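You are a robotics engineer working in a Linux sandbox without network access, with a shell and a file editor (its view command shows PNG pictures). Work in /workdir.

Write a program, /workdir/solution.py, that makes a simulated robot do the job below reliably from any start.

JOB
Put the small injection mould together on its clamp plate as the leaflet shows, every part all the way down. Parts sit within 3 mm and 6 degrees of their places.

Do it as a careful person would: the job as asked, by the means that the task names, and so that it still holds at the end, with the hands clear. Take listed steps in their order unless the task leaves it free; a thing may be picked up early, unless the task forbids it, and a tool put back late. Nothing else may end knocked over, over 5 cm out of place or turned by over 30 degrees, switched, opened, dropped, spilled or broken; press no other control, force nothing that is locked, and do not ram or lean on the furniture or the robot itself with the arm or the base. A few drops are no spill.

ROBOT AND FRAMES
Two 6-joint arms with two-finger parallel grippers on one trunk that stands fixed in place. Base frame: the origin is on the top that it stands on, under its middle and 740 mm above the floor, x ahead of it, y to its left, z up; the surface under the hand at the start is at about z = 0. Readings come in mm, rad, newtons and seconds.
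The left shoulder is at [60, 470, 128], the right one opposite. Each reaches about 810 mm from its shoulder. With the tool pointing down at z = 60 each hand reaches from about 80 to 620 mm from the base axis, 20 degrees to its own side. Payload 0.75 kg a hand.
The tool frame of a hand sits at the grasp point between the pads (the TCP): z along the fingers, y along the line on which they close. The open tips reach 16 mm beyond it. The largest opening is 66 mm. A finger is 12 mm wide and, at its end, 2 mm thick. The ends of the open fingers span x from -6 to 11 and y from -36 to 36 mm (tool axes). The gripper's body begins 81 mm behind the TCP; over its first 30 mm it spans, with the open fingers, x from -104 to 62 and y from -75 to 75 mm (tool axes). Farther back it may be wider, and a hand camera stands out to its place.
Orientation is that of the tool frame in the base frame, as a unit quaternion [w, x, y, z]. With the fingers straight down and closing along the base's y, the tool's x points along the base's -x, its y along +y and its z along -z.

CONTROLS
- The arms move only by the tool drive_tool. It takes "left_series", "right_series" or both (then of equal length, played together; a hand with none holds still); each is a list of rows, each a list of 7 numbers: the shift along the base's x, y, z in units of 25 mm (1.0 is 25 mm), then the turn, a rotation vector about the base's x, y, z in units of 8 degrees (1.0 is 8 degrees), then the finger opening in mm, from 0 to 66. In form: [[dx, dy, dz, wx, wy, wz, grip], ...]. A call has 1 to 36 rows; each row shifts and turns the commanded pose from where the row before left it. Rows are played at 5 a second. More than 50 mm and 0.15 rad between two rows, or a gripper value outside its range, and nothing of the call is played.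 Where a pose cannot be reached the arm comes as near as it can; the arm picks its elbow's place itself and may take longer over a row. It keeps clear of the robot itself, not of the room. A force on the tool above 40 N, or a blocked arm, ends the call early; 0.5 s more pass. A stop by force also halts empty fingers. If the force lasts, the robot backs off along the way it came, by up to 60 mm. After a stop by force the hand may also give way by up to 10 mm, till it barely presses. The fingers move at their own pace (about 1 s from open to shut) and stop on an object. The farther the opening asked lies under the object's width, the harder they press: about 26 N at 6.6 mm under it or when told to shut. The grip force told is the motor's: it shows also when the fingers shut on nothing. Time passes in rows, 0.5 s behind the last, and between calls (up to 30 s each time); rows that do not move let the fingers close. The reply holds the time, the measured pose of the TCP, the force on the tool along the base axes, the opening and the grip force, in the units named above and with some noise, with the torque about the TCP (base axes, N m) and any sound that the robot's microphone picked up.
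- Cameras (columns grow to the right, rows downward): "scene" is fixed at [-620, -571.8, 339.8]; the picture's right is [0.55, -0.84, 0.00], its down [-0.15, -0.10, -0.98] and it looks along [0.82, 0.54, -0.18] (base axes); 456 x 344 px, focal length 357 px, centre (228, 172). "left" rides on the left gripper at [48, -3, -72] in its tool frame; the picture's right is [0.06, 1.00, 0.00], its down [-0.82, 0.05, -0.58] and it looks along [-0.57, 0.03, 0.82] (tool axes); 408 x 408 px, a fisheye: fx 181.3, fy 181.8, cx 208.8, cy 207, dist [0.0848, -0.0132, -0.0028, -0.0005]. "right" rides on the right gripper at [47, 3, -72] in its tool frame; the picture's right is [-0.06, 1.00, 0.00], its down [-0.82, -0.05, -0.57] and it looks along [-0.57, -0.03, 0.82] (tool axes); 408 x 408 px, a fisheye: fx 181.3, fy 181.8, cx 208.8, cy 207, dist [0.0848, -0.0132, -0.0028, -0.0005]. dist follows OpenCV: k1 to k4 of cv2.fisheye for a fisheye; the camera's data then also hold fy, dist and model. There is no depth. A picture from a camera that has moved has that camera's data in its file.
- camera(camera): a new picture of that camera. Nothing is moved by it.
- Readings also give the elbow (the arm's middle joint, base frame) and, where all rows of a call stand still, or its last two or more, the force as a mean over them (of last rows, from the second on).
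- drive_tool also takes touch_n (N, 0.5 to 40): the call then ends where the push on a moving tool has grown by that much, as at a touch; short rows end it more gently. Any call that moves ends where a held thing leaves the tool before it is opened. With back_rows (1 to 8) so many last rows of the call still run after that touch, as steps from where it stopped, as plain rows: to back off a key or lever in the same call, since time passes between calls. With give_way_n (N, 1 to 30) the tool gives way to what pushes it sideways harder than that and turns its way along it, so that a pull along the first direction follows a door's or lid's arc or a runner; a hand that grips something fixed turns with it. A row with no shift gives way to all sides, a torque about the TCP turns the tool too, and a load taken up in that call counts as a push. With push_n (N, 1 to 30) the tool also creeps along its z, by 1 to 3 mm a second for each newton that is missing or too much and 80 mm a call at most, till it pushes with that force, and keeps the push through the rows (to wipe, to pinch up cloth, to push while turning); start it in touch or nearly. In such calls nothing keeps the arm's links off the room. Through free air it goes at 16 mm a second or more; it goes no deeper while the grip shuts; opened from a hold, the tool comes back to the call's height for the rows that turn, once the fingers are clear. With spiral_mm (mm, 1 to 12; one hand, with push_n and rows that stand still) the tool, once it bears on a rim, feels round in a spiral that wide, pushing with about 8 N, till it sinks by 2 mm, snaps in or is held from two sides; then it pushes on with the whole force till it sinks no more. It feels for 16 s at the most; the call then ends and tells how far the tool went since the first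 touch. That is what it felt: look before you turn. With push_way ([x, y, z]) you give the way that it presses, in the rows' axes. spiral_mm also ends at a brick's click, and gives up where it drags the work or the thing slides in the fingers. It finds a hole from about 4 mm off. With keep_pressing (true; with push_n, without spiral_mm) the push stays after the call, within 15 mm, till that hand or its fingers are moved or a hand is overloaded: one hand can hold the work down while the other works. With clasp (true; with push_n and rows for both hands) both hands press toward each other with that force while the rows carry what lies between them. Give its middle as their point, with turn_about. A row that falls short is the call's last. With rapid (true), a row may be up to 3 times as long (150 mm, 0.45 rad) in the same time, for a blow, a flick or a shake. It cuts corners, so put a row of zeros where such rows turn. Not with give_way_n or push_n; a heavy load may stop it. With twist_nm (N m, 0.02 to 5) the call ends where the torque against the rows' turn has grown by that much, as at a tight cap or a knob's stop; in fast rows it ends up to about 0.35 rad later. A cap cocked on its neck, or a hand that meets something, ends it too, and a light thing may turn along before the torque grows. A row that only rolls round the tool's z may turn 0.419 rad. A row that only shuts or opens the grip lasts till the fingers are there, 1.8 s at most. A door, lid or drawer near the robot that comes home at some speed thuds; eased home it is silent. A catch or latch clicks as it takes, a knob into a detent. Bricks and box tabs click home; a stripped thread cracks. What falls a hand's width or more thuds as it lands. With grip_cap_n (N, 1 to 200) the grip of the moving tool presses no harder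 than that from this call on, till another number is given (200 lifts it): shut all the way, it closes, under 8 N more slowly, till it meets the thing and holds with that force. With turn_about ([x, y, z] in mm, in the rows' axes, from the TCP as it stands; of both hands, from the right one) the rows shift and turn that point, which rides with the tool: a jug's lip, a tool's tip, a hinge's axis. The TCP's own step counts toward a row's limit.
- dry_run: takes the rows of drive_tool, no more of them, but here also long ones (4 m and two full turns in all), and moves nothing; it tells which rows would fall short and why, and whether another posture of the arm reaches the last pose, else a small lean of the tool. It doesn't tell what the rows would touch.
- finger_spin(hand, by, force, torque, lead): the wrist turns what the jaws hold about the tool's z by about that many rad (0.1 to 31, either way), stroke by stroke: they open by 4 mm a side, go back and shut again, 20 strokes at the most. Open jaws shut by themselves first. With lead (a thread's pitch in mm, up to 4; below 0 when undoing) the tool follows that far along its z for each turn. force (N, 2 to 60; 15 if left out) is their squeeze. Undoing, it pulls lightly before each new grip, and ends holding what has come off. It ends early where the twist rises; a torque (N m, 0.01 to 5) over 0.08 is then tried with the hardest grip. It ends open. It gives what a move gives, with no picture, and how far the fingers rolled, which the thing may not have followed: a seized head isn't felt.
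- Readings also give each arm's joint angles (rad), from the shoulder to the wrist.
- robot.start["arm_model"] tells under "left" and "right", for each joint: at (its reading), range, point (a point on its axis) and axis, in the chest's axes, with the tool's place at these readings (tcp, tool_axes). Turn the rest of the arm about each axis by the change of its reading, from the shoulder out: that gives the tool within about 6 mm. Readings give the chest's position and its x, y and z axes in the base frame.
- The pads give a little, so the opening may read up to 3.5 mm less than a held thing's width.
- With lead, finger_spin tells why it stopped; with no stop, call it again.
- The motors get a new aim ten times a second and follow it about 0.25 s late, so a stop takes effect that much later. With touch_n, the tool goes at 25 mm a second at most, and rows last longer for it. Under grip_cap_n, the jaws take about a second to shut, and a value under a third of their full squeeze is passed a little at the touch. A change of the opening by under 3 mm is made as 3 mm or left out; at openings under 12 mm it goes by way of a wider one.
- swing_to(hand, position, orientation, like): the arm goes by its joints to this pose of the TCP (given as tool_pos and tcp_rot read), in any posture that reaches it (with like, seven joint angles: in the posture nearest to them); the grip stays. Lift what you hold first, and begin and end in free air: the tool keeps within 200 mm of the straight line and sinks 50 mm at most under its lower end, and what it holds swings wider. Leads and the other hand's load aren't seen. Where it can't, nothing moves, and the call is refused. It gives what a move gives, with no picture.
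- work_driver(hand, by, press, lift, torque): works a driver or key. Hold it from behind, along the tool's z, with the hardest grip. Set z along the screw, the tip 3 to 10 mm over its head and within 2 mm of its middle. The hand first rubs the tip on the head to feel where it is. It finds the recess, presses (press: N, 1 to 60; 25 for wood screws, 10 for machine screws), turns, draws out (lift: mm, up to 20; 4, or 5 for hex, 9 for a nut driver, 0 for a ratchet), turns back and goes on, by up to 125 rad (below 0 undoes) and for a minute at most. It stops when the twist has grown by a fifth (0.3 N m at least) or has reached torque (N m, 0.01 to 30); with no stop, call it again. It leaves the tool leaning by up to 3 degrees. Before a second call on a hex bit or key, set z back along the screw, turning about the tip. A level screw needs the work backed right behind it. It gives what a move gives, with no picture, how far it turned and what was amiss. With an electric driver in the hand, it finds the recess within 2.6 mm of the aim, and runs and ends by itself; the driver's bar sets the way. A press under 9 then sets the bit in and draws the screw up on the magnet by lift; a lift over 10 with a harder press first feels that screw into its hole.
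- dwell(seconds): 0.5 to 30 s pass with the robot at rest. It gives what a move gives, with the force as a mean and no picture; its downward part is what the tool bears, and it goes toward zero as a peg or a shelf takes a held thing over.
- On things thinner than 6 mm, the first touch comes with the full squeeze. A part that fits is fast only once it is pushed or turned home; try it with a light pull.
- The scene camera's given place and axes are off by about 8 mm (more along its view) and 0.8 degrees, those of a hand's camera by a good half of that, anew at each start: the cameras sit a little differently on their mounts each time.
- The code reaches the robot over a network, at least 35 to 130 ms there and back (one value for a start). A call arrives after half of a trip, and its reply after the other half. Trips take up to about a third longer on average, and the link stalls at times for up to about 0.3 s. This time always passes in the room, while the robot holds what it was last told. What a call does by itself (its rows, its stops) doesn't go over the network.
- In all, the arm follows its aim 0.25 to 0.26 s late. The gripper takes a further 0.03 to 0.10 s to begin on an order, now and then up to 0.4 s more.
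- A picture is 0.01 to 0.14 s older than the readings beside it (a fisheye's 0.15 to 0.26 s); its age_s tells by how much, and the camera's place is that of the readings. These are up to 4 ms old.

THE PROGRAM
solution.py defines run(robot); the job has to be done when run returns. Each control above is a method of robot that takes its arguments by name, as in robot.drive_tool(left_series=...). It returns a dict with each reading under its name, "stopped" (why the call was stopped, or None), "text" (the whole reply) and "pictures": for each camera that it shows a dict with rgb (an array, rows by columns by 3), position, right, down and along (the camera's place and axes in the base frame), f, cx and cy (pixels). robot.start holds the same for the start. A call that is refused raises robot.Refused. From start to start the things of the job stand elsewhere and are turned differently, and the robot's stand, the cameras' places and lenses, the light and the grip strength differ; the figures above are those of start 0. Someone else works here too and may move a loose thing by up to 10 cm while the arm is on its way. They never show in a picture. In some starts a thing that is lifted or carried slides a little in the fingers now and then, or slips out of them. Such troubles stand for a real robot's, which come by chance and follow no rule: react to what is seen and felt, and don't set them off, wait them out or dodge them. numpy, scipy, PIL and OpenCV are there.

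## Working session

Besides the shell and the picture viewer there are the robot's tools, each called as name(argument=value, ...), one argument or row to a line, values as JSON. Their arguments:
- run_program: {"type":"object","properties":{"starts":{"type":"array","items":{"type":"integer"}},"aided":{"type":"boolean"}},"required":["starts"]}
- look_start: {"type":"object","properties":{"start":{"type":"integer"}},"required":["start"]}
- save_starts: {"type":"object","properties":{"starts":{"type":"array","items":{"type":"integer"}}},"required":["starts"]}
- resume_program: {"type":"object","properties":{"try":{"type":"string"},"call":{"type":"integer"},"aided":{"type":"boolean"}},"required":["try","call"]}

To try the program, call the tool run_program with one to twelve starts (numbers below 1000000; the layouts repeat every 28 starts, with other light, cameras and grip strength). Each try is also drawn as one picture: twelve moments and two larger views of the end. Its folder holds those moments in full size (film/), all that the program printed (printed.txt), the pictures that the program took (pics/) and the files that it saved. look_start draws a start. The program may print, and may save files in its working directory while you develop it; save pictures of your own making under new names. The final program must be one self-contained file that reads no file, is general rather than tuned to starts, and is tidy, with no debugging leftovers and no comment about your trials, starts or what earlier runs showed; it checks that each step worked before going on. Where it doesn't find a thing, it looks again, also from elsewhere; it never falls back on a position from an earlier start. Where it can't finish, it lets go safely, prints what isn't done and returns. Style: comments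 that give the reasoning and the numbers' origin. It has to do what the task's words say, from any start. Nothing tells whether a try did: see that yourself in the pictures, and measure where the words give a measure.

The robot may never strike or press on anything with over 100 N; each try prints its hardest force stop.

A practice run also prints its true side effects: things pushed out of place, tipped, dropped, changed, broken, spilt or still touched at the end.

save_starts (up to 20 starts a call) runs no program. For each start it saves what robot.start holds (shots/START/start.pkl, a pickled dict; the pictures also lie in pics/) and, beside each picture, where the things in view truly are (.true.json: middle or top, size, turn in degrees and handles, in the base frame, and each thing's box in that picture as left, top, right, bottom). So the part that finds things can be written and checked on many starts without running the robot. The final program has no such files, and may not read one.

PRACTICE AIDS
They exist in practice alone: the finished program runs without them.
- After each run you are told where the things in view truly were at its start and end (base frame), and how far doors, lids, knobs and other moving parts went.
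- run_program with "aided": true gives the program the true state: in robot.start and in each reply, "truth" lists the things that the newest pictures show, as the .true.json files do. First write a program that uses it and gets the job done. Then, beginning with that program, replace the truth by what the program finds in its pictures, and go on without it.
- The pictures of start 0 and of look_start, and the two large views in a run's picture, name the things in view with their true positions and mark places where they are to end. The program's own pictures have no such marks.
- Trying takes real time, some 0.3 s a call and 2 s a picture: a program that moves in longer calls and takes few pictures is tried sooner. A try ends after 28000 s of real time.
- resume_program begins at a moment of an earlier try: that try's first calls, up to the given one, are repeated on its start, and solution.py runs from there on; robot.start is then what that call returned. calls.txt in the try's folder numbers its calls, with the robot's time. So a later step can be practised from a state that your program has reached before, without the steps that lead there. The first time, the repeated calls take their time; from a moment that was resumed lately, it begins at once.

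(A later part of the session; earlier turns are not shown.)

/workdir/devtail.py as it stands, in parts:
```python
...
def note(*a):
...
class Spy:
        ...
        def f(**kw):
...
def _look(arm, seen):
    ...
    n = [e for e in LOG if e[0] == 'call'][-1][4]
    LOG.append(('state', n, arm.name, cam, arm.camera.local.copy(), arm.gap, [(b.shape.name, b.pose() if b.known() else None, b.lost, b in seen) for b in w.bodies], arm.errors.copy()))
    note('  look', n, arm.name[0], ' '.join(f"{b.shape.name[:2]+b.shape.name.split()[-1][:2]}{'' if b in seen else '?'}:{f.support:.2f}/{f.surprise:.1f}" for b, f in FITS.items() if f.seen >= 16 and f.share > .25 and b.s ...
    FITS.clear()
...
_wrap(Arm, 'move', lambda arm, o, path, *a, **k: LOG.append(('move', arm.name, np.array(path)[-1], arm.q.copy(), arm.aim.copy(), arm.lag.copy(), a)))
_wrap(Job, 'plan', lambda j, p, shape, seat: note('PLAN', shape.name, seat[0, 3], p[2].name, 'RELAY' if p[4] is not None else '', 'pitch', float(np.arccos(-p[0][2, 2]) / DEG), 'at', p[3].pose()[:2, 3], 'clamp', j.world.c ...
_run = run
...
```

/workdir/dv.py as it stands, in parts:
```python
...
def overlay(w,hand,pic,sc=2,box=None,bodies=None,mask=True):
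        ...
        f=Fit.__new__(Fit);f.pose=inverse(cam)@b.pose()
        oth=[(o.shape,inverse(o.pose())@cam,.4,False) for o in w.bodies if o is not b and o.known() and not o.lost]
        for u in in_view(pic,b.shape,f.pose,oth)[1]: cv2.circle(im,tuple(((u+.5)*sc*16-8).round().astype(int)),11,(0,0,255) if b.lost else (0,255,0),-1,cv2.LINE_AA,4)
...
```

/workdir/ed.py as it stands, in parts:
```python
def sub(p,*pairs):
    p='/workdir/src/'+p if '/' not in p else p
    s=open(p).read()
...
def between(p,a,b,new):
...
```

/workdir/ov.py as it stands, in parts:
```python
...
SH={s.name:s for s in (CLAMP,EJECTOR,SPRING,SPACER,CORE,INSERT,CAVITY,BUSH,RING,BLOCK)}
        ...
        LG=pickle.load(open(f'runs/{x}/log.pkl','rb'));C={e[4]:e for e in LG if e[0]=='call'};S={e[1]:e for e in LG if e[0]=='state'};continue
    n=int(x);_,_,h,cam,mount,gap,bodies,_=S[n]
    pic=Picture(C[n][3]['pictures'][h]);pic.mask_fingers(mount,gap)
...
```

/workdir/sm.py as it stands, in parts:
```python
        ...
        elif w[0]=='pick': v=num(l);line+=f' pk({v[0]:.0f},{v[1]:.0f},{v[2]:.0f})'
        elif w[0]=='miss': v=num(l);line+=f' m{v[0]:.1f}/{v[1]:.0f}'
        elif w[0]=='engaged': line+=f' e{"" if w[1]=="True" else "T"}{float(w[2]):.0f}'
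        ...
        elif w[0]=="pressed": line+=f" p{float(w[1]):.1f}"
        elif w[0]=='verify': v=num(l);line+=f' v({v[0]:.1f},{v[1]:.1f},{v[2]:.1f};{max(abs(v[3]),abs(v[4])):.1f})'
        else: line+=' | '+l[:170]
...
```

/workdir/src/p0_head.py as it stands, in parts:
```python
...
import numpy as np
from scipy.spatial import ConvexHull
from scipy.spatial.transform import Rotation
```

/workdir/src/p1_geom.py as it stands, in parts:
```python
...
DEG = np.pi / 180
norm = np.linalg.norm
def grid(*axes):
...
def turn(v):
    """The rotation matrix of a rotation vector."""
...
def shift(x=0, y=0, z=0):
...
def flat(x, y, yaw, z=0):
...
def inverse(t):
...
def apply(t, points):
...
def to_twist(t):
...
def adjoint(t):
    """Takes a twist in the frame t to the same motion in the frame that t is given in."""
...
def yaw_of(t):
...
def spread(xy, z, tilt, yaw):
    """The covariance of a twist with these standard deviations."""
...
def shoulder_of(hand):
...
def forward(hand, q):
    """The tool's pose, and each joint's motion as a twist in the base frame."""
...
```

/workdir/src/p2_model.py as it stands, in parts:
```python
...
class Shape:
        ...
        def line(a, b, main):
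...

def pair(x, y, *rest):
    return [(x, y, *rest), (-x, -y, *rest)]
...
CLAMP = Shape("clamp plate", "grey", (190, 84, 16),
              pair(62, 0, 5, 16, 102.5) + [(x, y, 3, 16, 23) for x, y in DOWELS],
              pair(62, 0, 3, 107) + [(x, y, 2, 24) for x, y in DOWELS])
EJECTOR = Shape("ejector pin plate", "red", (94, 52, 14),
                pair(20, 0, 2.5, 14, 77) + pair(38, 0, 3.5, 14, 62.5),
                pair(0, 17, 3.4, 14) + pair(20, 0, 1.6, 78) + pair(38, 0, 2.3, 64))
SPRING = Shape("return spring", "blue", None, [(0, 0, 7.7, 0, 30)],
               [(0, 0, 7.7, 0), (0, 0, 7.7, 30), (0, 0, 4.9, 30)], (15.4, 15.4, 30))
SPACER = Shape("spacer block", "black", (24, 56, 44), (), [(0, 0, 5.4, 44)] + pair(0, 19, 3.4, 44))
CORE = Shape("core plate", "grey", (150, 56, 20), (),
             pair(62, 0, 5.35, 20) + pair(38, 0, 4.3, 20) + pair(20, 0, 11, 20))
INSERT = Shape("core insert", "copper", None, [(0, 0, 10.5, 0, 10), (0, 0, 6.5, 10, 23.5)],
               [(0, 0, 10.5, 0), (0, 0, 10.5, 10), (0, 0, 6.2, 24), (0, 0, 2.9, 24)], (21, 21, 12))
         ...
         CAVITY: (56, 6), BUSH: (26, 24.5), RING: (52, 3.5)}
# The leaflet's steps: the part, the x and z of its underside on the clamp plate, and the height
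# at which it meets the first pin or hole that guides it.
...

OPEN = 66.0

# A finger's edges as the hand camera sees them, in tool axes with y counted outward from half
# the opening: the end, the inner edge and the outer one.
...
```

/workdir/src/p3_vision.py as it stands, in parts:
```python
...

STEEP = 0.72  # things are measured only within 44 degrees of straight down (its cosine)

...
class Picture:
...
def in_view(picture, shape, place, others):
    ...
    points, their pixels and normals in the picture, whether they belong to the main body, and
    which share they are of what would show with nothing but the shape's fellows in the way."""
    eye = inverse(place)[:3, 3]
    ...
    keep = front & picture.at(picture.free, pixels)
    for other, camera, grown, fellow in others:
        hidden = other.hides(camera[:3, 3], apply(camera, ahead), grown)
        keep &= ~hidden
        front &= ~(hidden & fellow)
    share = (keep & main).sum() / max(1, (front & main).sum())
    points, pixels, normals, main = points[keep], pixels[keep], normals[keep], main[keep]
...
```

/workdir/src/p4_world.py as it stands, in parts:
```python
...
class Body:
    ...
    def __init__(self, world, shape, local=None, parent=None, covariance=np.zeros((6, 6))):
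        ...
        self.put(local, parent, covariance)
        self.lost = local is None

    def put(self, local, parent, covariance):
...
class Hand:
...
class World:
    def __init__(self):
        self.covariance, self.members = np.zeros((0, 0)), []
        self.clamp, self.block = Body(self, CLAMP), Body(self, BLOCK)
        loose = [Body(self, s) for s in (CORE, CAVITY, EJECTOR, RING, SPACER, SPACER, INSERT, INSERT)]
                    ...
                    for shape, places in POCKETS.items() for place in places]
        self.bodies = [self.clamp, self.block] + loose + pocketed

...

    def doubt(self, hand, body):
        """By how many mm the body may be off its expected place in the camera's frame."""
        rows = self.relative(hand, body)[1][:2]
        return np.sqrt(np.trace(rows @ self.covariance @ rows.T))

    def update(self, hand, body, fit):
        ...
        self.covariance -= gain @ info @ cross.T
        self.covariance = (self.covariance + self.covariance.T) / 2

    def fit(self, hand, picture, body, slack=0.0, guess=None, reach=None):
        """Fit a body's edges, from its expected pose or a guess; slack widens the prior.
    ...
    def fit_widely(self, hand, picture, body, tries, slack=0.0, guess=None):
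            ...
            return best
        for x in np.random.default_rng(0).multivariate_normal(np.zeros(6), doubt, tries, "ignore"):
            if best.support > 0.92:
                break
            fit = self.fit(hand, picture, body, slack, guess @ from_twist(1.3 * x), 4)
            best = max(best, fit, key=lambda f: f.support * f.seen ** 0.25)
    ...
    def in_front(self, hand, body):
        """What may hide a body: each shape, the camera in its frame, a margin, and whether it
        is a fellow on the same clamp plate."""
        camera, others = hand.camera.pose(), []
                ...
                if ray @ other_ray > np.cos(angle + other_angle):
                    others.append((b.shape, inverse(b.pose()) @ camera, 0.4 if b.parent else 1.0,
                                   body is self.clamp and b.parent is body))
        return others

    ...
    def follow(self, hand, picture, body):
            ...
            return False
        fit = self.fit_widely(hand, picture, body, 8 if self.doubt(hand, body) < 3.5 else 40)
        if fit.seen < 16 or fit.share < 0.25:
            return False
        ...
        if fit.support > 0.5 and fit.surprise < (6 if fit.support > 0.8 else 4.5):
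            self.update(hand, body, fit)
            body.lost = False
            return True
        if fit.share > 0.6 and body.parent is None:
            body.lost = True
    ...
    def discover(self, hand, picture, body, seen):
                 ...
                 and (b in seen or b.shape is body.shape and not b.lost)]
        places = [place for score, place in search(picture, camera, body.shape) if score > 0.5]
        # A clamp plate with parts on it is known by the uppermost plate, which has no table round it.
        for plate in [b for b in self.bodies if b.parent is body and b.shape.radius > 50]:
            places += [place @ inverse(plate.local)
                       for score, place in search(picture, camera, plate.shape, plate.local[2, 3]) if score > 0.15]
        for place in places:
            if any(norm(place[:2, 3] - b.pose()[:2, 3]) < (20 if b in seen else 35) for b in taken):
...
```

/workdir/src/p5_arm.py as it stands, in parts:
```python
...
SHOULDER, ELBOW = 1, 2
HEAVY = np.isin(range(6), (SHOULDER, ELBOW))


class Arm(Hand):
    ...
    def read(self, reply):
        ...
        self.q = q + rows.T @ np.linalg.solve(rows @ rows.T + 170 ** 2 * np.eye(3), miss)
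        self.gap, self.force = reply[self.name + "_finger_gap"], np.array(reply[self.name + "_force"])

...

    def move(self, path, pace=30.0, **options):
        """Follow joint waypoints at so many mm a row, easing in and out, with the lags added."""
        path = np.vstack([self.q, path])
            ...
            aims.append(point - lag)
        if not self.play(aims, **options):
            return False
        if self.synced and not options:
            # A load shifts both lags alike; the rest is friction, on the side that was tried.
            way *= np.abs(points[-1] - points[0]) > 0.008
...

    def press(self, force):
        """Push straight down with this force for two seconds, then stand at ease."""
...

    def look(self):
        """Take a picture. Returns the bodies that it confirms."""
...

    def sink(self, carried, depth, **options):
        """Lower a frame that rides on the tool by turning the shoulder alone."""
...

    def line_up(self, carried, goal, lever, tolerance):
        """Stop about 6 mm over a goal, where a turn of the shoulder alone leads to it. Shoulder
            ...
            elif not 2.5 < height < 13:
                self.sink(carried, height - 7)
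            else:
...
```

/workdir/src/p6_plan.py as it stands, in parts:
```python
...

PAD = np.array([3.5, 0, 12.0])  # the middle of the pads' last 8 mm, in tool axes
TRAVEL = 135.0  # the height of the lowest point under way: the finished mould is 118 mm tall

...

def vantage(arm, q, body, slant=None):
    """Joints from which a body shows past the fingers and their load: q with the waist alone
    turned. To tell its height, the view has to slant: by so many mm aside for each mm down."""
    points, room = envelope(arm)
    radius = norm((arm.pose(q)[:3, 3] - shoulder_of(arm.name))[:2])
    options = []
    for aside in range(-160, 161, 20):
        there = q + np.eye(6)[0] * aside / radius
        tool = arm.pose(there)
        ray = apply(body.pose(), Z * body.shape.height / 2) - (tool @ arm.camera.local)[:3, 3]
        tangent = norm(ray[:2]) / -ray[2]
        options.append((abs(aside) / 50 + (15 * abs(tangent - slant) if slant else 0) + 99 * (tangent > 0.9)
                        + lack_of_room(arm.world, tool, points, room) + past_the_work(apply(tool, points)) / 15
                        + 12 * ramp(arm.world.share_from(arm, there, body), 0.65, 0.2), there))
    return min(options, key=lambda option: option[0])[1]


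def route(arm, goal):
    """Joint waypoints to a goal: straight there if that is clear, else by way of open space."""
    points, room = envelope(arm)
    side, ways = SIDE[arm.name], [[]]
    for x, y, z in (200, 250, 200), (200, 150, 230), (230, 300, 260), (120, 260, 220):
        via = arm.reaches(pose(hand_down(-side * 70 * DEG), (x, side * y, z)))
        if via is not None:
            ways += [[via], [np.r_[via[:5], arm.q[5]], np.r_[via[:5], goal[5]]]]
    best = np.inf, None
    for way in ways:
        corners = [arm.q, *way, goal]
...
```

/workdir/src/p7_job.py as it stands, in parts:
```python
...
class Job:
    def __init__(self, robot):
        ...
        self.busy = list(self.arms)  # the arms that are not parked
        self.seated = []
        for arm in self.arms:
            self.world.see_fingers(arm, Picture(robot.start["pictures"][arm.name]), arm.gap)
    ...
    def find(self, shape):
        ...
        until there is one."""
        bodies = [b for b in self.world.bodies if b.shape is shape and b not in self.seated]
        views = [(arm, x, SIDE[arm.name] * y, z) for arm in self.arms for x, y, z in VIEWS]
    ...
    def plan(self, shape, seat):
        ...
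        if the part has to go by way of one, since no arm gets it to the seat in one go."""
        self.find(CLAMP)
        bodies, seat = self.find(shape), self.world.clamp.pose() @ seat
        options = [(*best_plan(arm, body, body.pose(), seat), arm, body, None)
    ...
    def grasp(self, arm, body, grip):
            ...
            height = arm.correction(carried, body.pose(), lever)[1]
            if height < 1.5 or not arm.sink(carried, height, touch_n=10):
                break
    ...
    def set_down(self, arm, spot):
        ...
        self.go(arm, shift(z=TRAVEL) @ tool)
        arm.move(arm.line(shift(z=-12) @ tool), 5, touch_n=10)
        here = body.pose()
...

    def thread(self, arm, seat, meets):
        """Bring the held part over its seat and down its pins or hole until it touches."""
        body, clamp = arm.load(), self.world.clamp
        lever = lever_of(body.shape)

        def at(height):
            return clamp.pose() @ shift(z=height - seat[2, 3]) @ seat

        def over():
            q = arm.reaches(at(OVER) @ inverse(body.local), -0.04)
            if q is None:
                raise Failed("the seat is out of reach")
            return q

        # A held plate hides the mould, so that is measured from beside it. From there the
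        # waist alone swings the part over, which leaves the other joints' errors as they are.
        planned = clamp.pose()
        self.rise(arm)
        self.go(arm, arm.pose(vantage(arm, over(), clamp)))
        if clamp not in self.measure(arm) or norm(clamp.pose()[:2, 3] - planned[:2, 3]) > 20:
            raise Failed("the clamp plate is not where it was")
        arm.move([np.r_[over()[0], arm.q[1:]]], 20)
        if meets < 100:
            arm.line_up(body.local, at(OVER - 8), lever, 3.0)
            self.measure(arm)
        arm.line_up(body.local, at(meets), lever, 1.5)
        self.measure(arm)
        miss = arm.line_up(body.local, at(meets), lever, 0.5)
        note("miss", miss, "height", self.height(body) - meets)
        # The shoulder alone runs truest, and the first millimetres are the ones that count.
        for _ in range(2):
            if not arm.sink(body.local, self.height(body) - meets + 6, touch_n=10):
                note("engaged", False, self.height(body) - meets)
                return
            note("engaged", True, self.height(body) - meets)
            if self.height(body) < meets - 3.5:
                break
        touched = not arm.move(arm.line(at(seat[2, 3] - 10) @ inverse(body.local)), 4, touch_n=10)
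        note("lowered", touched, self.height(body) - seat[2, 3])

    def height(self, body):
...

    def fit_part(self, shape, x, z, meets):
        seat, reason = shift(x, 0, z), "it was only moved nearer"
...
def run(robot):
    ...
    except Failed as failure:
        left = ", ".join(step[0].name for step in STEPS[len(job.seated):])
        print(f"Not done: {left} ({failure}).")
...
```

```bash
cd /workdir && cp -r src src_ctx4 && cat > /tmp/e1.py <<'E'
import sys;sys.path.insert(0,'/workdir')
from ed import *
sub('p0_head.py',("from scipy.spatial import ConvexHull\n",""))
sub('p2_model.py',
('''def pair(x, y, *rest):''','''class Mould:
    """The clamp plate with the parts that sit on it so far. To the cameras they are one thing,
    which is still known when a held plate hides most of it."""

    def __init__(self):
        self.name, self.round, self.radius, self.height = CLAMP.name, False, CLAMP.radius, OVER - 10
        self.parts = [(CLAMP, np.zeros(3))]

    def edges(self, eye, step):
        pieces = []
        for part, at in self.parts:
            points, directions, main = part.edges(eye - at, 1.3 * step)
            # Round parts have the most play on their seats.
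            pieces.append((points + at, directions, main & (not part.round)))
        return [np.concatenate(column) for column in zip(*pieces)]

    def hides(self, eye, points, grown):
        return np.any([part.hides(eye - at, points - at, grown) for part, at in self.parts], axis=0)

    def distance(self, points):
        return np.min([part.distance(points - at) for part, at in self.parts], axis=0)


def pair(x, y, *rest):'''),
('''# The leaflet's steps:''','''# Where the fingertips press a part down: their opening, clear of pins and holes, and the height.
TOPS = {EJECTOR: (0, 14), SPRING: (10, 30), SPACER: (22, 44), CORE: (0, 20), INSERT: (0, 24),
        CAVITY: (22, 22), BUSH: (0, 36), RING: (36, 11)}
TIGHT = INSERT, BUSH  # these are push fits
# The leaflet's steps:'''))
sub('p3_vision.py',
("which share they are of what would show with nothing but the shape's fellows in the way.","which share they are of what would show with nothing in the way."),
('''    for other, camera, grown, fellow in others:
        hidden = other.hides(camera[:3, 3], apply(camera, ahead), grown)
        keep &= ~hidden
        front &= ~(hidden & fellow)
''','''    for other, camera, grown in others:
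        keep &= ~other.hides(camera[:3, 3], apply(camera, ahead), grown)
'''),
("STEEP = 0.72  # things are measured only within 44 degrees of straight down (its cosine)","STEEP = 0.69  # things are measured only within 46 degrees of straight down (its cosine)"))
sub('p4_world.py',
("self.clamp, self.block = Body(self, CLAMP), Body(self, BLOCK)","self.mould, self.block = Body(self, Mould()), Body(self, BLOCK)"),
("self.bodies = [self.clamp, self.block]","self.bodies = [self.mould, self.block]"),
("        self.lost = local is None\n","        self.lost, self.support = local is None, 0.0\n"),
('''        rows = self.relative(hand, body)[1][:2]
''','''        rows = self.relative(hand, body)[1][:axes]
'''),
("def doubt(self, hand, body):","def doubt(self, hand, body, axes=2):"),
('''        self.covariance = (self.covariance + self.covariance.T) / 2
''','''        self.covariance = (self.covariance + self.covariance.T) / 2
        body.lost, body.support = False, fit.support
'''),
('''        for x in np.random.default_rng(0).multivariate_normal(np.zeros(6), doubt, tries, "ignore"):
            if best.support > 0.92:
                break
''','''        # The direction of the greatest doubt is stepped through evenly, the others are drawn.
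        draws = np.random.default_rng(0).normal(size=(tries, 6))
        draws[:, -1] = sorted(np.linspace(-1, 1, tries) * tries ** 0.2, key=abs)
        variances, axes = np.linalg.eigh(doubt)
        for x in draws * np.sqrt(np.abs(variances)) @ axes.T:
            if best.support > 0.92:
                break
'''),
('''"""What may hide a body: each shape, the camera in its frame, a margin, and whether it
        is a fellow on the same clamp plate."""''','''"""What may hide a body: each shape, the camera in its frame, and a margin."""'''),
('''                    others.append((b.shape, inverse(b.pose()) @ camera, 0.4 if b.parent else 1.0,
                                   body is self.clamp and b.parent is body))
''','''                    others.append((b.shape, inverse(b.pose()) @ camera, 0.4 if b is body.parent else 1.0))
'''),
('''8 if self.doubt(hand, body) < 3.5 else 40)
        if fit.seen < 16 or fit.share < 0.25:''','''6 if self.doubt(hand, body, 3) < 4 else 40)
        if fit.seen < (16 if fit.share > 0.25 else 70):'''),
('''            self.update(hand, body, fit)
            body.lost = False
            return True
        if fit.share''','''            self.update(hand, body, fit)
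            return True
        if fit.share'''),
('''                    self.update(hand, body, fit)
                    body.lost = False
''','''                    self.update(hand, body, fit)
'''),
('''        places = [place for score, place in search(picture, camera, body.shape) if score > 0.5]
        # A clamp plate with parts on it is known by the uppermost plate, which has no table round it.
        for plate in [b for b in self.bodies if b.parent is body and b.shape.radius > 50]:
            places += [place @ inverse(plate.local)
                       for score, place in search(picture, camera, plate.shape, plate.local[2, 3]) if score > 0.15]
''','''        if body is self.mould:
            # The mould is known by any of its plates. Those on top have no table round them.
            places = [place @ shift(*-at) for plate, at in body.shape.parts[::-1] if plate.radius > 50
                      for score, place in search(picture, camera, plate, at[2]) if score > (0.15 if at[2] else 0.5)]
        else:
            places = [place for score, place in search(picture, camera, body.shape) if score > 0.5]
'''))
sub('p5_arm.py',
("self.gap, self.force = reply[self.name + \"_finger_gap\"], np.array(reply[self.name + \"_force\"])","self.gap = reply[self.name + \"_finger_gap\"]"),
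('''HEAVY = np.isin(range(6), (SHOULDER, ELBOW))
''','''HEAVY = np.isin(range(6), (SHOULDER, ELBOW))
GIVE = np.array([0, 1 / 265e3, 1 / 227e3, 0, 0, 0])  # rad for each N mm, measured by pressing
'''),
('''    def move(self, path, pace=30.0, **options):
        """Follow joint waypoints at so many mm a row, easing in and out, with the lags added."""''',
'''    def move(self, path, pace=30.0, touch=None):
        """Follow joint waypoints at so many mm a row, easing in and out, with the lags added.
        With touch, stop where the push has grown by so many N. Returns whether it got through."""'''),
('''        if not self.play(aims, **options):
            return False
        if self.synced and not options:
''','''        if touch:
            # Friction that turns about feels like a touch, so the slack is taken up first.
            if np.abs(aims[0] - self.aim)[HEAVY].max() > 0.015 and not self.play(aims[:1]):
                return False
            return self.play(aims, touch_n=touch)
        if not self.play(aims):
            return False
        if self.synced:
'''))
between('p5_arm.py','    def press(self, force):','    def look(self):','''    def descend(self, path):
        """Follow a path down till something stops it for the second time, since friction alone
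        may feel like a touch. Returns whether it got through."""
        for _ in range(2):
            level = self.pose()[2, 3]
            if self.move([q for q in path[:-1] if self.pose(q)[2, 3] < level] + path[-1:], 4, touch=10):
                return True
        return False

    def press(self, force):
        """Press straight down with the fingertips, for as long as that gets them any deeper.
        Shoulder and elbow are wound up like springs by the torque that this force takes. A mere
        shift of the aim would let them give way, and so tilt the hand and drag it sideways."""
        start, depth = self.pose(), 0.0
        for _ in range(6):
            q = self.joints_for(shift(z=-depth) @ start)
            aim = q - self.rates(shift(*PAD)) * GIVE * force
            aim -= np.where(HEAVY, self.lags(q)[0], self.lags(q).mean(0))
            pressed = self.play([*np.linspace(self.aim, aim, 6)[1:], aim, aim])
            before, depth = depth, start[2, 3] - self.pose()[2, 3]
            if not pressed or depth < before + 0.4:
                break
        self.sync()

''')
between('p5_arm.py','    def sink(self','    def line_up','''    def rates(self, carried):
        """How fast a frame that rides on the tool rises with each joint."""
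        tool, twists = forward(self.name, self.q + self.offset())
        return (adjoint(shift(*-(tool @ carried)[:3, 3])) @ twists)[2]

    def sunk(self, carried, depth):
        """The path that lowers a frame on the tool by turning the shoulder alone."""
        return [self.q - np.eye(6)[SHOULDER] * depth / self.rates(carried)[SHOULDER]]

''')
sub('p5_arm.py',("self.sink(carried, height - 7)","self.move(self.sunk(carried, height - 7), 4)"))
sub('p6_plan.py',('''PAD = np.array([3.5, 0, 12.0])  # the middle of the pads' last 8 mm, in tool axes
''',''))
sub('p2_model.py',("OPEN = 66.0\n","OPEN = 66.0\nPAD = np.array([3.5, 0, 12.0])  # the middle of the pads' last 8 mm, in tool axes\n"))
between('p6_plan.py','def vantage(','def route(','''def vantage(arm, q, body, slant=None):
    """Joints from which a body shows past the fingers and their load: q with the waist and the
    last joint turned, which leaves the arm's sag as it is. To tell the body's height, the view
    has to slant: by so many mm aside for each mm down."""
    points, room = envelope(arm)
    radius = norm((arm.pose(q)[:3, 3] - shoulder_of(arm.name))[:2])

    def lack(joints):
        tool = arm.pose(joints)
        return lack_of_room(arm.world, tool, points, room) + past_the_work(apply(tool, points)) / 15

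    best = np.inf, q
    moves = grid(range(-160, 161, 20), (0, -30, 30, -60, 60, -90, 90) if arm.load() else (0,))
    for effort, aside, roll in sorted((abs(a) / 50 + abs(r) / 20, a, r) for a, r in moves):
        there = q + np.array([aside / radius, 0, 0, 0, 0, roll * DEG])
        ray = apply(body.pose(), Z * body.shape.height / 2) - (arm.pose(there) @ arm.camera.local)[:3, 3]
        tangent = norm(ray[:2]) / -ray[2]
        cost = effort + (15 * abs(tangent - slant) if slant else 0)
        if cost < best[0] and tangent < 1 and abs(there[5]) < HIGHEST[5]:
            cost += max(lack(q + (there - q) * part) for part in (0.33, 0.67, 1))
            if cost < best[0]:
                cost += 30 * ramp(arm.world.share_from(arm, there, body), 0.55, 0.0)
                best = min(best, (cost, there), key=lambda option: option[0])
    return best[1]


''')
s=open('/workdir/src/p7_job.py').read()
s=s.replace('self.world.clamp','self.world.mould').replace('clamp.pose()','mould.pose()').replace('body, clamp =','body, mould =').replace('over(), clamp)','over(), mould)').replace('if clamp not in','if mould not in')
open('/workdir/src/p7_job.py','w').write(s)
sub('p7_job.py',
("        self.seated = []\n",""),
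(" if b.shape is shape and b not in self.seated]"," if b.shape is shape]"),
("self.find(CLAMP)","self.find(self.world.mould.shape)"),
("not arm.sink(carried, height, touch_n=10)","not arm.descend(arm.sunk(carried, height))"),
("arm.move(arm.line(shift(z=-12) @ tool), 5, touch_n=10)","arm.descend(arm.line(shift(z=-12) @ tool))"),
("STEPS[len(job.seated):]","STEPS[len(job.world.mould.shape.parts) - 1:]"))
between('p7_job.py','    def thread(','    def fit_part(','''    def thread(self, arm, seat, meets):
        """Bring the held part over its seat and onto its pins or into its hole. Returns whether
        it went on."""
        body, mould = arm.load(), self.world.mould
        lever = lever_of(body.shape)

        def over():
            q = arm.reaches(self.above(seat, OVER) @ inverse(body.local), -0.04)
            if q is None:
                raise Failed("the seat is out of reach")
            return q

        # A held plate hides the mould, so that is measured from beside it. From there only the
        # waist and the last joint turn, which leaves the other joints' errors as they are.
        planned = mould.pose()
        self.rise(arm)
        self.go(arm, arm.pose(vantage(arm, over(), mould)))
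        note("vantage", self.world.share_from(arm, arm.q, mould), (arm.q - over())[[0, 5]] / DEG)
        if mould not in self.measure(arm) or norm(mould.pose()[:2, 3] - planned[:2, 3]) > 20:
            raise Failed("the clamp plate is not where it was")
        arm.move([np.r_[over()[0], arm.q[1:5], over()[5]]], 20)
        if meets < 100:
            arm.line_up(body.local, self.above(seat, OVER - 8), lever, 3.0)
            self.measure(arm)
        arm.line_up(body.local, self.above(seat, meets), lever, 1.5)
        self.measure(arm)
        miss = arm.line_up(body.local, self.above(seat, meets), lever, 0.5)
        note("miss", miss, "height", self.height(body) - meets)
        # The shoulder alone runs truest, and the first millimetres are the ones that count.
        for _ in range(3):
            free = arm.descend(arm.sunk(body.local, self.height(body) - meets + 7))
            note("engaged", free, self.height(body) - meets)
            if self.height(body) < meets - 4:
                return True
            if not free:
                break
        return False

    def above(self, seat, height):
        """The pose of a part at this height straight over its seat."""
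        return self.world.mould.pose() @ shift(z=height - seat[2, 3]) @ seat

    def height(self, body):
        return (inverse(self.world.mould.pose()) @ body.pose())[2, 3]

    def lower(self, arm, seat):
        """Slide the held part down till it touches. Returns how high over its seat that was."""
        body = arm.load()
        for again in True, True, False:
            free = arm.descend(arm.line(self.above(seat, seat[2, 3] - 10) @ inverse(body.local)))
            high = self.height(body) - seat[2, 3]
            note("lowered", not free, high)
            if high < (13 if body.shape in TIGHT else 3) or not again:
                return high
            # It binds on its pins: set it straight, with a shake.
            change = arm.correction(body.local, self.above(seat, self.height(body)), lever_of(body.shape),
                                    (SHOULDER, ELBOW))[0]
            arm.nudge(np.where(HEAVY, 0, change + 1e-6))

    def tamp(self, arm, body, grip, force):
        """Press a part down from above: in the fingers it would slide at about 20 N. Returns the
        height at which it is felt afterwards."""
        opening, top = TOPS[body.shape]
        carried = inverse(shift(z=top - GRIPS[body.shape][1]) @ grip)
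        arm.grip = opening
        self.go(arm, shift(z=max(20, TRAVEL - self.height(body) - top)) @ body.pose() @ inverse(carried))
        arm.line_up(carried, shift(z=3) @ body.pose(), 8, 1.0)
        arm.descend(arm.line(shift(z=-22) @ body.pose() @ inverse(carried)))
        note("pressed", (inverse(self.world.mould.pose()) @ arm.pose() @ carried)[2, 3])
        arm.press(force)
        felt = (inverse(self.world.mould.pose()) @ arm.pose() @ carried)[2, 3]
        note("pressed", felt)
        arm.forget(0.5)
        self.take_turn(arm)
        return felt

    def sits(self, arm, body, seat, felt):
        """Whether a part that was let go is down on its seat. Both the height at which it was
        felt and the one that is seen may be 2 mm off, and 3 mm and 6 degrees are allowed."""
        mould, shown = self.world.mould, False
        for slant in 0.7, 0.45:
            body.put(shift(z=np.clip(felt, 3, 20)) @ seat, mould, spread(0.9 if body.shape is SPRING else 0.4, 5, 0.02, 0.01))
            arm.move([vantage(arm, arm.q, body, slant)])
            if body in arm.look() and body.support > 0.6:
                shown, off = True, to_twist(inverse(seat) @ body.local)
                note("verify", off * (1, 1, 1, 57, 57, 57), body.support)
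                if norm(off[:2]) < 2.5 and abs(off[2]) < (4 if felt < 2.5 else 2) and norm(off[3:5]) < 4 * DEG:
                    return True
        if not shown:
            body.put(shift(z=felt) @ seat, mould, spread(0.5, 2, 0.02, 0.01))
        return not shown and abs(felt) < 2.5

    def place(self, arm, grip, seat, meets):
        """Take the held part to its seat, let go, and make sure that it is all the way down."""
        body, mould = arm.load(), self.world.mould
        # The part keeps its turn in the hand; a round one is taken to have the planned turn.
        facing = yaw_of(grip @ body.local)
        seat = seat @ flat(0, 0, facing if body.shape.round else np.pi * round(facing / np.pi))
        grip = flat(0, 0, -yaw_of(seat)) @ grip
        if not any(self.thread(arm, seat, meets) for _ in range(3)):
            raise Failed(f"the {body.shape.name} doesn't go on")
        felt = self.lower(arm, seat)
        self.release(arm, mould, shift(z=felt) @ seat, spread(0.4, 2, 0.01, 0.01))
        # A push fit takes up to 25 N, and at 40 N the robot stops by itself.
        forces = [32, 32, 27]
        if body.shape in TIGHT:
            felt = self.tamp(arm, body, grip, forces.pop()) - seat[2, 3]
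        while not self.sits(arm, body, seat, felt):
            if not forces:
                raise Failed(f"the {body.shape.name} is not all the way down")
            felt = self.tamp(arm, body, grip, forces.pop()) - seat[2, 3]
        self.world.bodies.remove(body)
        mould.shape.parts.append((body.shape, seat[:3, 3]))

''')
sub('/workdir/devtail.py',("j.world.clamp","j.world.mould"),("arm.errors.copy()))","arm.errors.copy(), len(w.mould.shape.parts)))"),("f.seen >= 16 and f.share > .25","f.seen >= (16 if f.share > .25 else 70)"))
sub('/workdir/ov.py',("bodies,_=S[n]","bodies,_,npart=S[n];M=SH['clamp plate']=Mould();M.parts+=[(s,np.array([x0,0,z0])) for s,x0,z0,_ in STEPS[:npart-1]]"),(",.4,False)",",.4)"))
sub('/workdir/dv.py',(",.4,False)",",.4)"))
sub('/workdir/sm.py',("        elif w[0]=='miss'","        elif w[0]=='vantage': v=num(l);line+=f' V{100*v[0]:.0f}'+(f'[{v[1]:.0f},{v[2]:.0f}]' if abs(v[1])+abs(v[2])>4 else '')\n        elif w[0]=='miss'"),
(";{max(abs(v[3]),abs(v[4])):.1f})'",";{max(abs(v[3]),abs(v[4])):.1f};{100*v[6]:.0f})'"))
E
python3 /tmp/e1.py && ./mk.sh && grep -n "sink\|CLAMP\|clamp" src/*.py | cut -c1-150
```

```text
src/p0_head.py:1:"""Put the small injection mould together on its clamp plate, as the leaflet shows.
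src/p2_model.py:80:    """The clamp plate with the parts that sit on it so far. To the cameras they are one thing,
src/p2_model.py:84:        self.name, self.round, self.radius, self.height = CLAMP.name, False, CLAMP.radius, OVER - 10
src/p2_model.py:85:        self.parts = [(CLAMP, np.zeros(3))]
src/p2_model.py:107:CLAMP = Shape("clamp plate", "grey", (190, 84, 16),
src/p2_model.py:136:# The leaflet's steps: the part, the x and z of its underside on the clamp plate, and the height
src/p7_job.py:217:            raise Failed("the clamp plate is not where it was")
```

run_program(
  starts=[3,12,18,29],
  aided=true,
)

```text
start 3: the program ran to its end; ended at 759 s after 432 calls; force stops 2, the hardest at 42 N; side effects: none; picture: runs/018_start3/film.png
truly, at the start (base frame, mm): mould clamp plate middle [135.0, -5.0, 54.0], turned -78.0 degrees; spacer block middle [3.0, 128.0, 22.0], turned -98.0 degrees; spacer block middle [39.0, 251.0, 22.0], turned -56.0 degrees; ejector pin plate middle [148.0, 224.0, 39.0], turned -115.0 degrees; return spring middle [48.0, -207.0, 31.0], turned -99.0 degrees; return spring middle [42.0, -245.0, 31.0], turned -99.0 degrees; core plate middle [265.0, 140.0, 10.0], turned -108.0 degrees; core insert middle [157.0, -140.0, 12.0], turned -68.0 degrees; core insert middle [104.0, -147.0, 12.0], turned -60.0 degrees; cavity plate middle [261.0, -240.0, 11.0], turned -111.0 degrees; sprue bush middle [36.0, -286.0, 30.0], turned -99.0 degrees; locating ring middle [152.0, -314.0, 6.0], turned -87.0 degrees; mould leaflet middle [456.0, 64.0, 133.0], turned -85.0 degrees; parts block middle [42.0, -249.0, 13.0], turned -99.0 degrees
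truly, at the end (base frame, mm): mould clamp plate middle [135.0, -5.0, 54.0], turned -78.0 degrees; spacer block middle [147.0, -66.0, 38.0], turned -78.0 degrees; spacer block middle [122.0, 56.0, 38.0], turned -78.0 degrees; ejector pin plate middle [135.0, -5.0, 55.0], turned -78.0 degrees; core plate middle [135.0, -5.0, 70.0], turned -78.0 degrees; cavity plate middle [135.0, -5.0, 91.0], turned -78.0 degrees; sprue bush middle [135.0, -5.0, 98.0], turned -106.0 degrees; locating ring middle [135.0, -4.0, 108.0], turned -92.0 degrees; parts block middle [42.0, -250.0, 13.0], turned -99.0 degrees

start 12: the program ran to its end; ended at 738 s after 399 calls; force stops 2, the hardest at 40 N; side effects: none; picture: runs/018_start12/film.png
truly, at the start (base frame, mm): mould clamp plate middle [155.0, -26.0, 54.0], turned 104.0 degrees; spacer block middle [262.0, -169.0, 22.0], turned 74.0 degrees; spacer block middle [212.0, -223.0, 22.0], turned 98.0 degrees; ejector pin plate middle [101.0, -265.0, 39.0], turned 97.0 degrees; return spring middle [245.0, 210.0, 31.0], turned 81.0 degrees; return spring middle [251.0, 248.0, 31.0], turned 81.0 degrees; core plate middle [21.0, -172.0, 10.0], turned 94.0 degrees; core insert middle [174.0, 179.0, 12.0], turned 127.0 degrees; core insert middle [167.0, 133.0, 12.0], turned 99.0 degrees; cavity plate middle [29.0, 159.0, 11.0], turned 92.0 degrees; sprue bush middle [258.0, 289.0, 30.0], turned 81.0 degrees; locating ring middle [174.0, 289.0, 6.0], turned 88.0 degrees; parts block middle [252.0, 252.0, 13.0], turned 81.0 degrees
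truly, at the end (base frame, mm): mould clamp plate middle [155.0, -26.0, 54.0], turned 104.0 degrees; spacer block middle [169.0, -86.0, 38.0], turned 104.0 degrees; spacer block middle [140.0, 35.0, 38.0], turned 104.0 degrees; ejector pin plate middle [155.0, -26.0, 55.0], turned 104.0 degrees; core plate middle [155.0, -26.0, 70.0], turned 104.0 degrees; cavity plate middle [155.0, -26.0, 91.0], turned 104.0 degrees; sprue bush middle [154.0, -25.0, 98.0], turned 89.0 degrees; locating ring middle [154.0, -25.0, 108.0], turned 89.0 degrees; parts block middle [252.0, 252.0, 13.0], turned 81.0 degrees

start 18: the program ran to its end; ended at 788 s after 437 calls; force stops 1, the hardest at 40 N; side effects: none; picture: runs/018_start18/film.png
truly, at the start (base frame, mm): mould clamp plate middle [156.0, 4.0, 54.0], turned -69.0 degrees; spacer block middle [17.0, 81.0, 22.0], turned -100.0 degrees; spacer block middle [34.0, 221.0, 22.0], turned -94.0 degrees; ejector pin plate middle [124.0, 225.0, 39.0], turned -82.0 degrees; return spring middle [9.0, -234.0, 31.0], turned -101.0 degrees; return spring middle [2.0, -271.0, 31.0], turned -101.0 degrees; core plate middle [247.0, 224.0, 10.0], turned -67.0 degrees; core insert middle [168.0, -139.0, 12.0], turned -96.0 degrees; core insert middle [-13.0, -179.0, 12.0], turned -81.0 degrees; cavity plate middle [243.0, -324.0, 11.0], turned -90.0 degrees; sprue bush middle [-6.0, -312.0, 30.0], turned -101.0 degrees; locating ring middle [96.0, -312.0, 6.0], turned -101.0 degrees; mould leaflet middle [469.0, -4.0, 133.0], turned -100.0 degrees; parts block middle [1.0, -275.0, 13.0], turned -101.0 degrees
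truly, at the end (base frame, mm): mould clamp plate middle [156.0, 4.0, 54.0], turned -69.0 degrees; spacer block middle [178.0, -54.0, 38.0], turned -69.0 degrees; spacer block middle [133.0, 62.0, 38.0], turned -69.0 degrees; ejector pin plate middle [156.0, 4.0, 55.0], turned -69.0 degrees; core plate middle [156.0, 4.0, 70.0], turned -69.0 degrees; core insert middle [163.0, -15.0, 82.0], turned -86.0 degrees; core insert middle [148.0, 22.0, 82.0], turned -70.0 degrees; cavity plate middle [156.0, 4.0, 91.0], turned -69.0 degrees; sprue bush middle [156.0, 3.0, 98.0], turned -99.0 degrees; locating ring middle [156.0, 4.0, 108.0], turned -95.0 degrees; parts block middle [1.0, -275.0, 13.0], turned -101.0 degrees

start 29: the program ran to its end; ended at 900 s after 484 calls; force stops 4, the hardest at 40 N; side effects: none; picture: runs/018_start29/film.png
truly, at the start (base frame, mm): mould clamp plate middle [145.0, -30.0, 54.0], turned 77.0 degrees; spacer block middle [141.0, -172.0, 22.0], turned 81.0 degrees; spacer block middle [227.0, -286.0, 22.0], turned 72.0 degrees; ejector pin plate middle [119.0, -292.0, 39.0], turned 121.0 degrees; return spring middle [201.0, 151.0, 31.0], turned 77.0 degrees; return spring middle [210.0, 188.0, 31.0], turned 77.0 degrees; core plate middle [6.0, -202.0, 10.0], turned 102.0 degrees; core insert middle [43.0, 74.0, 12.0], turned 107.0 degrees; core insert middle [139.0, 215.0, 12.0], turned 74.0 degrees; cavity plate middle [30.0, 269.0, 11.0], turned 70.0 degrees; sprue bush middle [219.0, 229.0, 30.0], turned 77.0 degrees; locating ring middle [127.0, 283.0, 6.0], turned 86.0 degrees; parts block middle [211.0, 192.0, 13.0], turned 77.0 degrees
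truly, at the end (base frame, mm): mould clamp plate middle [144.0, -31.0, 54.0], turned 77.0 degrees; spacer block middle [158.0, 29.0, 38.0], turned 77.0 degrees; spacer block middle [130.0, -92.0, 38.0], turned 77.0 degrees; ejector pin plate middle [144.0, -31.0, 55.0], turned 77.0 degrees; core plate middle [145.0, -31.0, 70.0], turned 77.0 degrees; cavity plate middle [144.0, -31.0, 91.0], turned 77.0 degrees; sprue bush middle [144.0, -31.0, 98.0], turned 77.0 degrees; locating ring middle [144.0, -31.0, 108.0], turned 91.0 degrees; parts block middle [210.0, 192.0, 13.0], turned 77.0 degrees
```

```bash
cd /workdir && python3 sm.py 018
```

```text
== 018_start12
ejecpi r0 pk(1,0,1) V51[5,0] m0.5/5 e-6 lT0.6 v(0.1,0.1,0.8;0.6;76)
retusp l0 pk(-2,-1,0) V59 m0.3/7 e-7 l-3.2 v(0.7,0.6,0.2;0.1;91)
retusp l8 pk(-0,-0,1) V91 m0.5/9 e-9 lT-1.7 v(0.1,0.2,-1.9;0.1;99)
spacbl r0 pk(1,-2,1) V74 m0.2/4 e-6 l0.6 v(0.1,-0.1,1.3;0.2;89)
spacbl r0 pk(-0,-0,-0) V59[6,-30] m0.3/7 e-8 lT-0.3 v(-0.1,0.2,0.8;0.3;92)
corepl r0 pk(1,-0,1) V57[-15,30] m0.3/4 e-4 lT-0.5 v(0.1,-0.1,1.6;0.5;61)
corein l0 pk(1,-2,0) V67 m0.4/6 e-6 lT9.8 p80.0 p71.2 v(0.2,-0.1,-0.5;0.5;86)
corein l0 pk(-0,-3,0) V93 m0.3/8 e-8 lT8.1 p82.3 | ODD 290 stopped in row 7 (left hand): the force on the tool passed its limit at 40 N (the readings are from after the stop); the commanded pose is now the measured one [' p71.4 v(-0.1,0.0,0.4;0.5;80)
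cavipl l0 pk(1,1,-1) V60[13,0] m0.3/3 e-8 lT1.1 v(0.1,0.1,1.5;0.3;92)
sprubu l0 pk(-0,-1,-0) V78 m0.2/8 e-6 lT11.6 p100.1 | ODD 364 stopped in row 7 (left hand): the force on the tool passed its limit at 40 N (the readings are from after the stop); the commanded pose is now the measured one [' p81.0 v(0.2,-0.1,-0.9;1.2;73)
locari l0 pk(-0,-1,0) V77[18,0] m0.2/7 e-8 lT-0.3 v(-0.1,-0.1,0.4;0.7;92)
== 018_start18
ejecpi l0 pk(-1,0,-0) V77[14,1] m0.4/5 e-6 lT0.3 v(0.0,0.3,-0.2;0.2;86)
retusp r0 pk(-1,-1,1) V91 m0.3/9 eT-1 V90 m0.2/7 e-9 l-0.8 v(0.3,-0.1,2.1;0.4;72)
retusp r0 pk(-0,-2,-1) V66 m0.2/6 e-5 lT0.3 v(0.4,-0.1,0.1;0.5;85)
spacbl l0 pk(0,-1,-0) V49[3,-30] m0.5/4 e-8 lT0.5 v(-0.0,0.0,0.1;0.1;79)
spacbl l24RELAY pk(0,-1,0)
spacbl l8 pk(-1,-0,0) V65 m0.2/6 e-7 lT0.8 v(0.1,0.0,0.3;0.1;82)
corepl l0 pk(-2,-0,1) V67[14,0] m0.7/3 e-9 l0.2 v(-0.0,-0.2,0.4;0.2;99)
corein r0 pk(0,2,1) V85 m0.4/10 e-1 e-1 e-1 V85 m0.2/8 e-7 lT3.6 p78.5 p71.8 v(0.0,-0.1,0.1;0.1;67)
corein r8 pk(-2,2,1) V86 m0.5/7 e-6 lT9.6 p79.1 p70.9 v(-0.0,-0.1,0.2;0.8;78)
cavipl r0 pk(1,-2,1) V73[-16,30] m0.4/4 e-8 lT0.6 v(-0.2,-0.2,3.5;3.3;80)
sprubu r0 pk(-2,-2,1) V81 m0.0/9 e-5 lT10.1 p97.5 | ODD 403 stopped in row 6 (right hand): the force on the tool passed its limit at 40 N (the readings are from after the stop); the commanded pose is now the measured one [ p80.6 v(0.0,-0.2,-2.9;1.3;87)
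locari r8 pk(0,2,1) V61 m0.1/9 e-11 l-1.0 v(0.1,0.1,-0.0;0.4;82)
== 018_start29
ejecpi r0 pk(0,-2,0) V79[-15,-0] m0.5/4 e-5 lT0.4 v(-0.4,0.0,0.2;0.4;88)
retusp l0 pk(-2,-0,1) V67 m0.3/8 e-6 l0.8 v(-0.3,-0.4,0.8;0.5;96)
retusp l8 pk(-2,0,-0) V95 m0.2/5 e-6 lT2.4 v(0.1,0.2,0.8;0.7;83)
spacbl r0 pk(3,-0,1) V75 m0.9/3 e-4 lT0.9 v(0.0,0.1,0.8;0.2;84)
spacbl r0 pk(3,-1,1) V59[-5,31] m0.1/4 e-7 lT0.4 v(-0.1,0.1,0.4;0.3;81)
corepl r0 pk(1,0,1) V73[-15,0] m0.3/4 e-8 lT0.7 v(-0.1,-0.3,1.1;0.1;98)
corein l0 pk(1,-3,1) V81 m0.3/7 e-6 l4.4 p76.6 | ODD 232 stopped in row 6 (left hand): the force on the tool passed its limit at 40 N (the readings are from after the stop); the commanded pose is now the measured one [' p72.1 v(-0.0,0.1,0.3;0.6;86)
corein l0 pk(2,-1,1) V93 m0.2/8 e-7 lT10.2 p81.7 p79.6 v(-0.0,-0.0,9.1;0.2;63) v(0.0,-0.1,9.7;0.9;81) p81.4 | ODD 296 stopped in row 7 (left hand): the force on the tool passed its limit at 40 N (the readings are from after the stop); the commanded pose is now the measured one [' p78.5 v(0.1,-0.0,8.5;0.3;64) v(0.1,-0.1,9.2;0.6;78) p81.2 | ODD 313 stopped in row 7 (left hand): the force on the tool passed its limit at 40 N (the readings are from after the stop); the commanded pose is now the measured one [' p78.5 v(0.1,-0.1,8.8;0.7;73) v(0.0,0.0,9.5;0.8;78) | FAILED the core insert is not all the way down
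corein l8 pk(0,0,-1) V94 m0.5/3 e-3 e-3 e-4 lT11.9 p80.1 p71.6 v(-0.0,0.1,0.1;0.7;82)
cavipl l0 pk(-1,-1,0) V60[13,-30] m0.3/3 e-4 lT2.0 v(0.3,-0.7,2.5;2.0;79)
sprubu l0 pk(0,-1,1) V84 m0.9/8 e-6 lT11.2 p101.8 | ODD 446 stopped in row 8 (left hand): the force on the tool passed its limit at 40 N (the readings are from after the stop); the commanded pose is now the measured one [' p84.7 v(-0.1,0.1,-3.1;1.4;78) v(-0.1,0.0,-1.7;1.2;80)
locari l0 pk(0,-1,1) V85[18,0] m0.4/7 e-5 l-2.1 v(-0.1,-0.0,-0.0;0.7;88)
== 018_start3
ejecpi l0 pk(-0,-2,1) V57[-5,30] m0.5/4 e-7 lT0.2 v(-0.0,0.2,0.1;0.2;87)
retusp r0 pk(-0,-0,0) V92 m0.3/7 e-7 l-5.4 v(0.7,-0.7,2.1;0.4;74)
retusp r0 pk(-1,-0,0) V68 m0.3/7 e-5 l-2.7 v(0.3,-0.1,-0.2;0.3;91)
spacbl l0 pk(-1,3,1) V57[-3,30] m0.2/4 e-8 lT0.1 v(0.0,0.0,-0.1;0.2;79)
spacbl l8 pk(-1,0,-0) V74 m0.1/3 e-9 lT1.4 v(-0.1,0.1,0.4;0.2;76)
corepl l0 pk(-0,-1,0) | ODD 176 stopped in row 7 (left hand): the held thing left the tool; the commanded pose is now the measured one ['stopped in row 7 (left hand): the held thing left the too | FAILED the arm was stopped on its way up
corepl l0 pk(-0,-1,1) V73[17,0] m0.4/3 e-5 lT-1.0 v(0.2,-0.1,0.5;0.3;95)
corein r8 pk(1,1,0) V90 m0.3/8 e-6 lT7.4 p80.0 p78.7 v(0.0,-0.0,5.3;0.2;84) v(-0.1,-0.1,7.2;0.7;70) p78.8 | ODD 267 stopped in row 6 (right hand): the force on the tool passed its limit at 42 N (the readings are from after the stop); the commanded pose is now the measured one [ p70.5 v(0.1,0.0,0.2;0.3;71)
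corein r8 pk(1,3,1) V89 m0.4/7 e-6 lT1.9 p74.2 p71.7 v(-0.1,-0.0,0.0;0.3;80)
cavipl r0 pk(1,-1,-0) V61[-17,-0] m0.4/3 e-8 lT0.6 v(-0.4,-0.2,3.4;1.3;78)
sprubu r0 pk(-1,-0,1) V79 m0.4/9 e-4 e-4 e-4 V79 m0.2/6 e-4 e-4 e-4 l-2.5 p83.2 | ODD 393 stopped in row 3 (right hand): the force on the tool passed its limit at 40 N (the readings are from after the stop); the commanded pose is now the measured one [ p81.3 v(-0.1,-0.1,-2.8;1.5;81)
locari r0 pk(1,2,1) V83[-19,0] m1.0/5 e-5 lT-1.0 v(-0.0,0.2,0.4;0.2;84)
```

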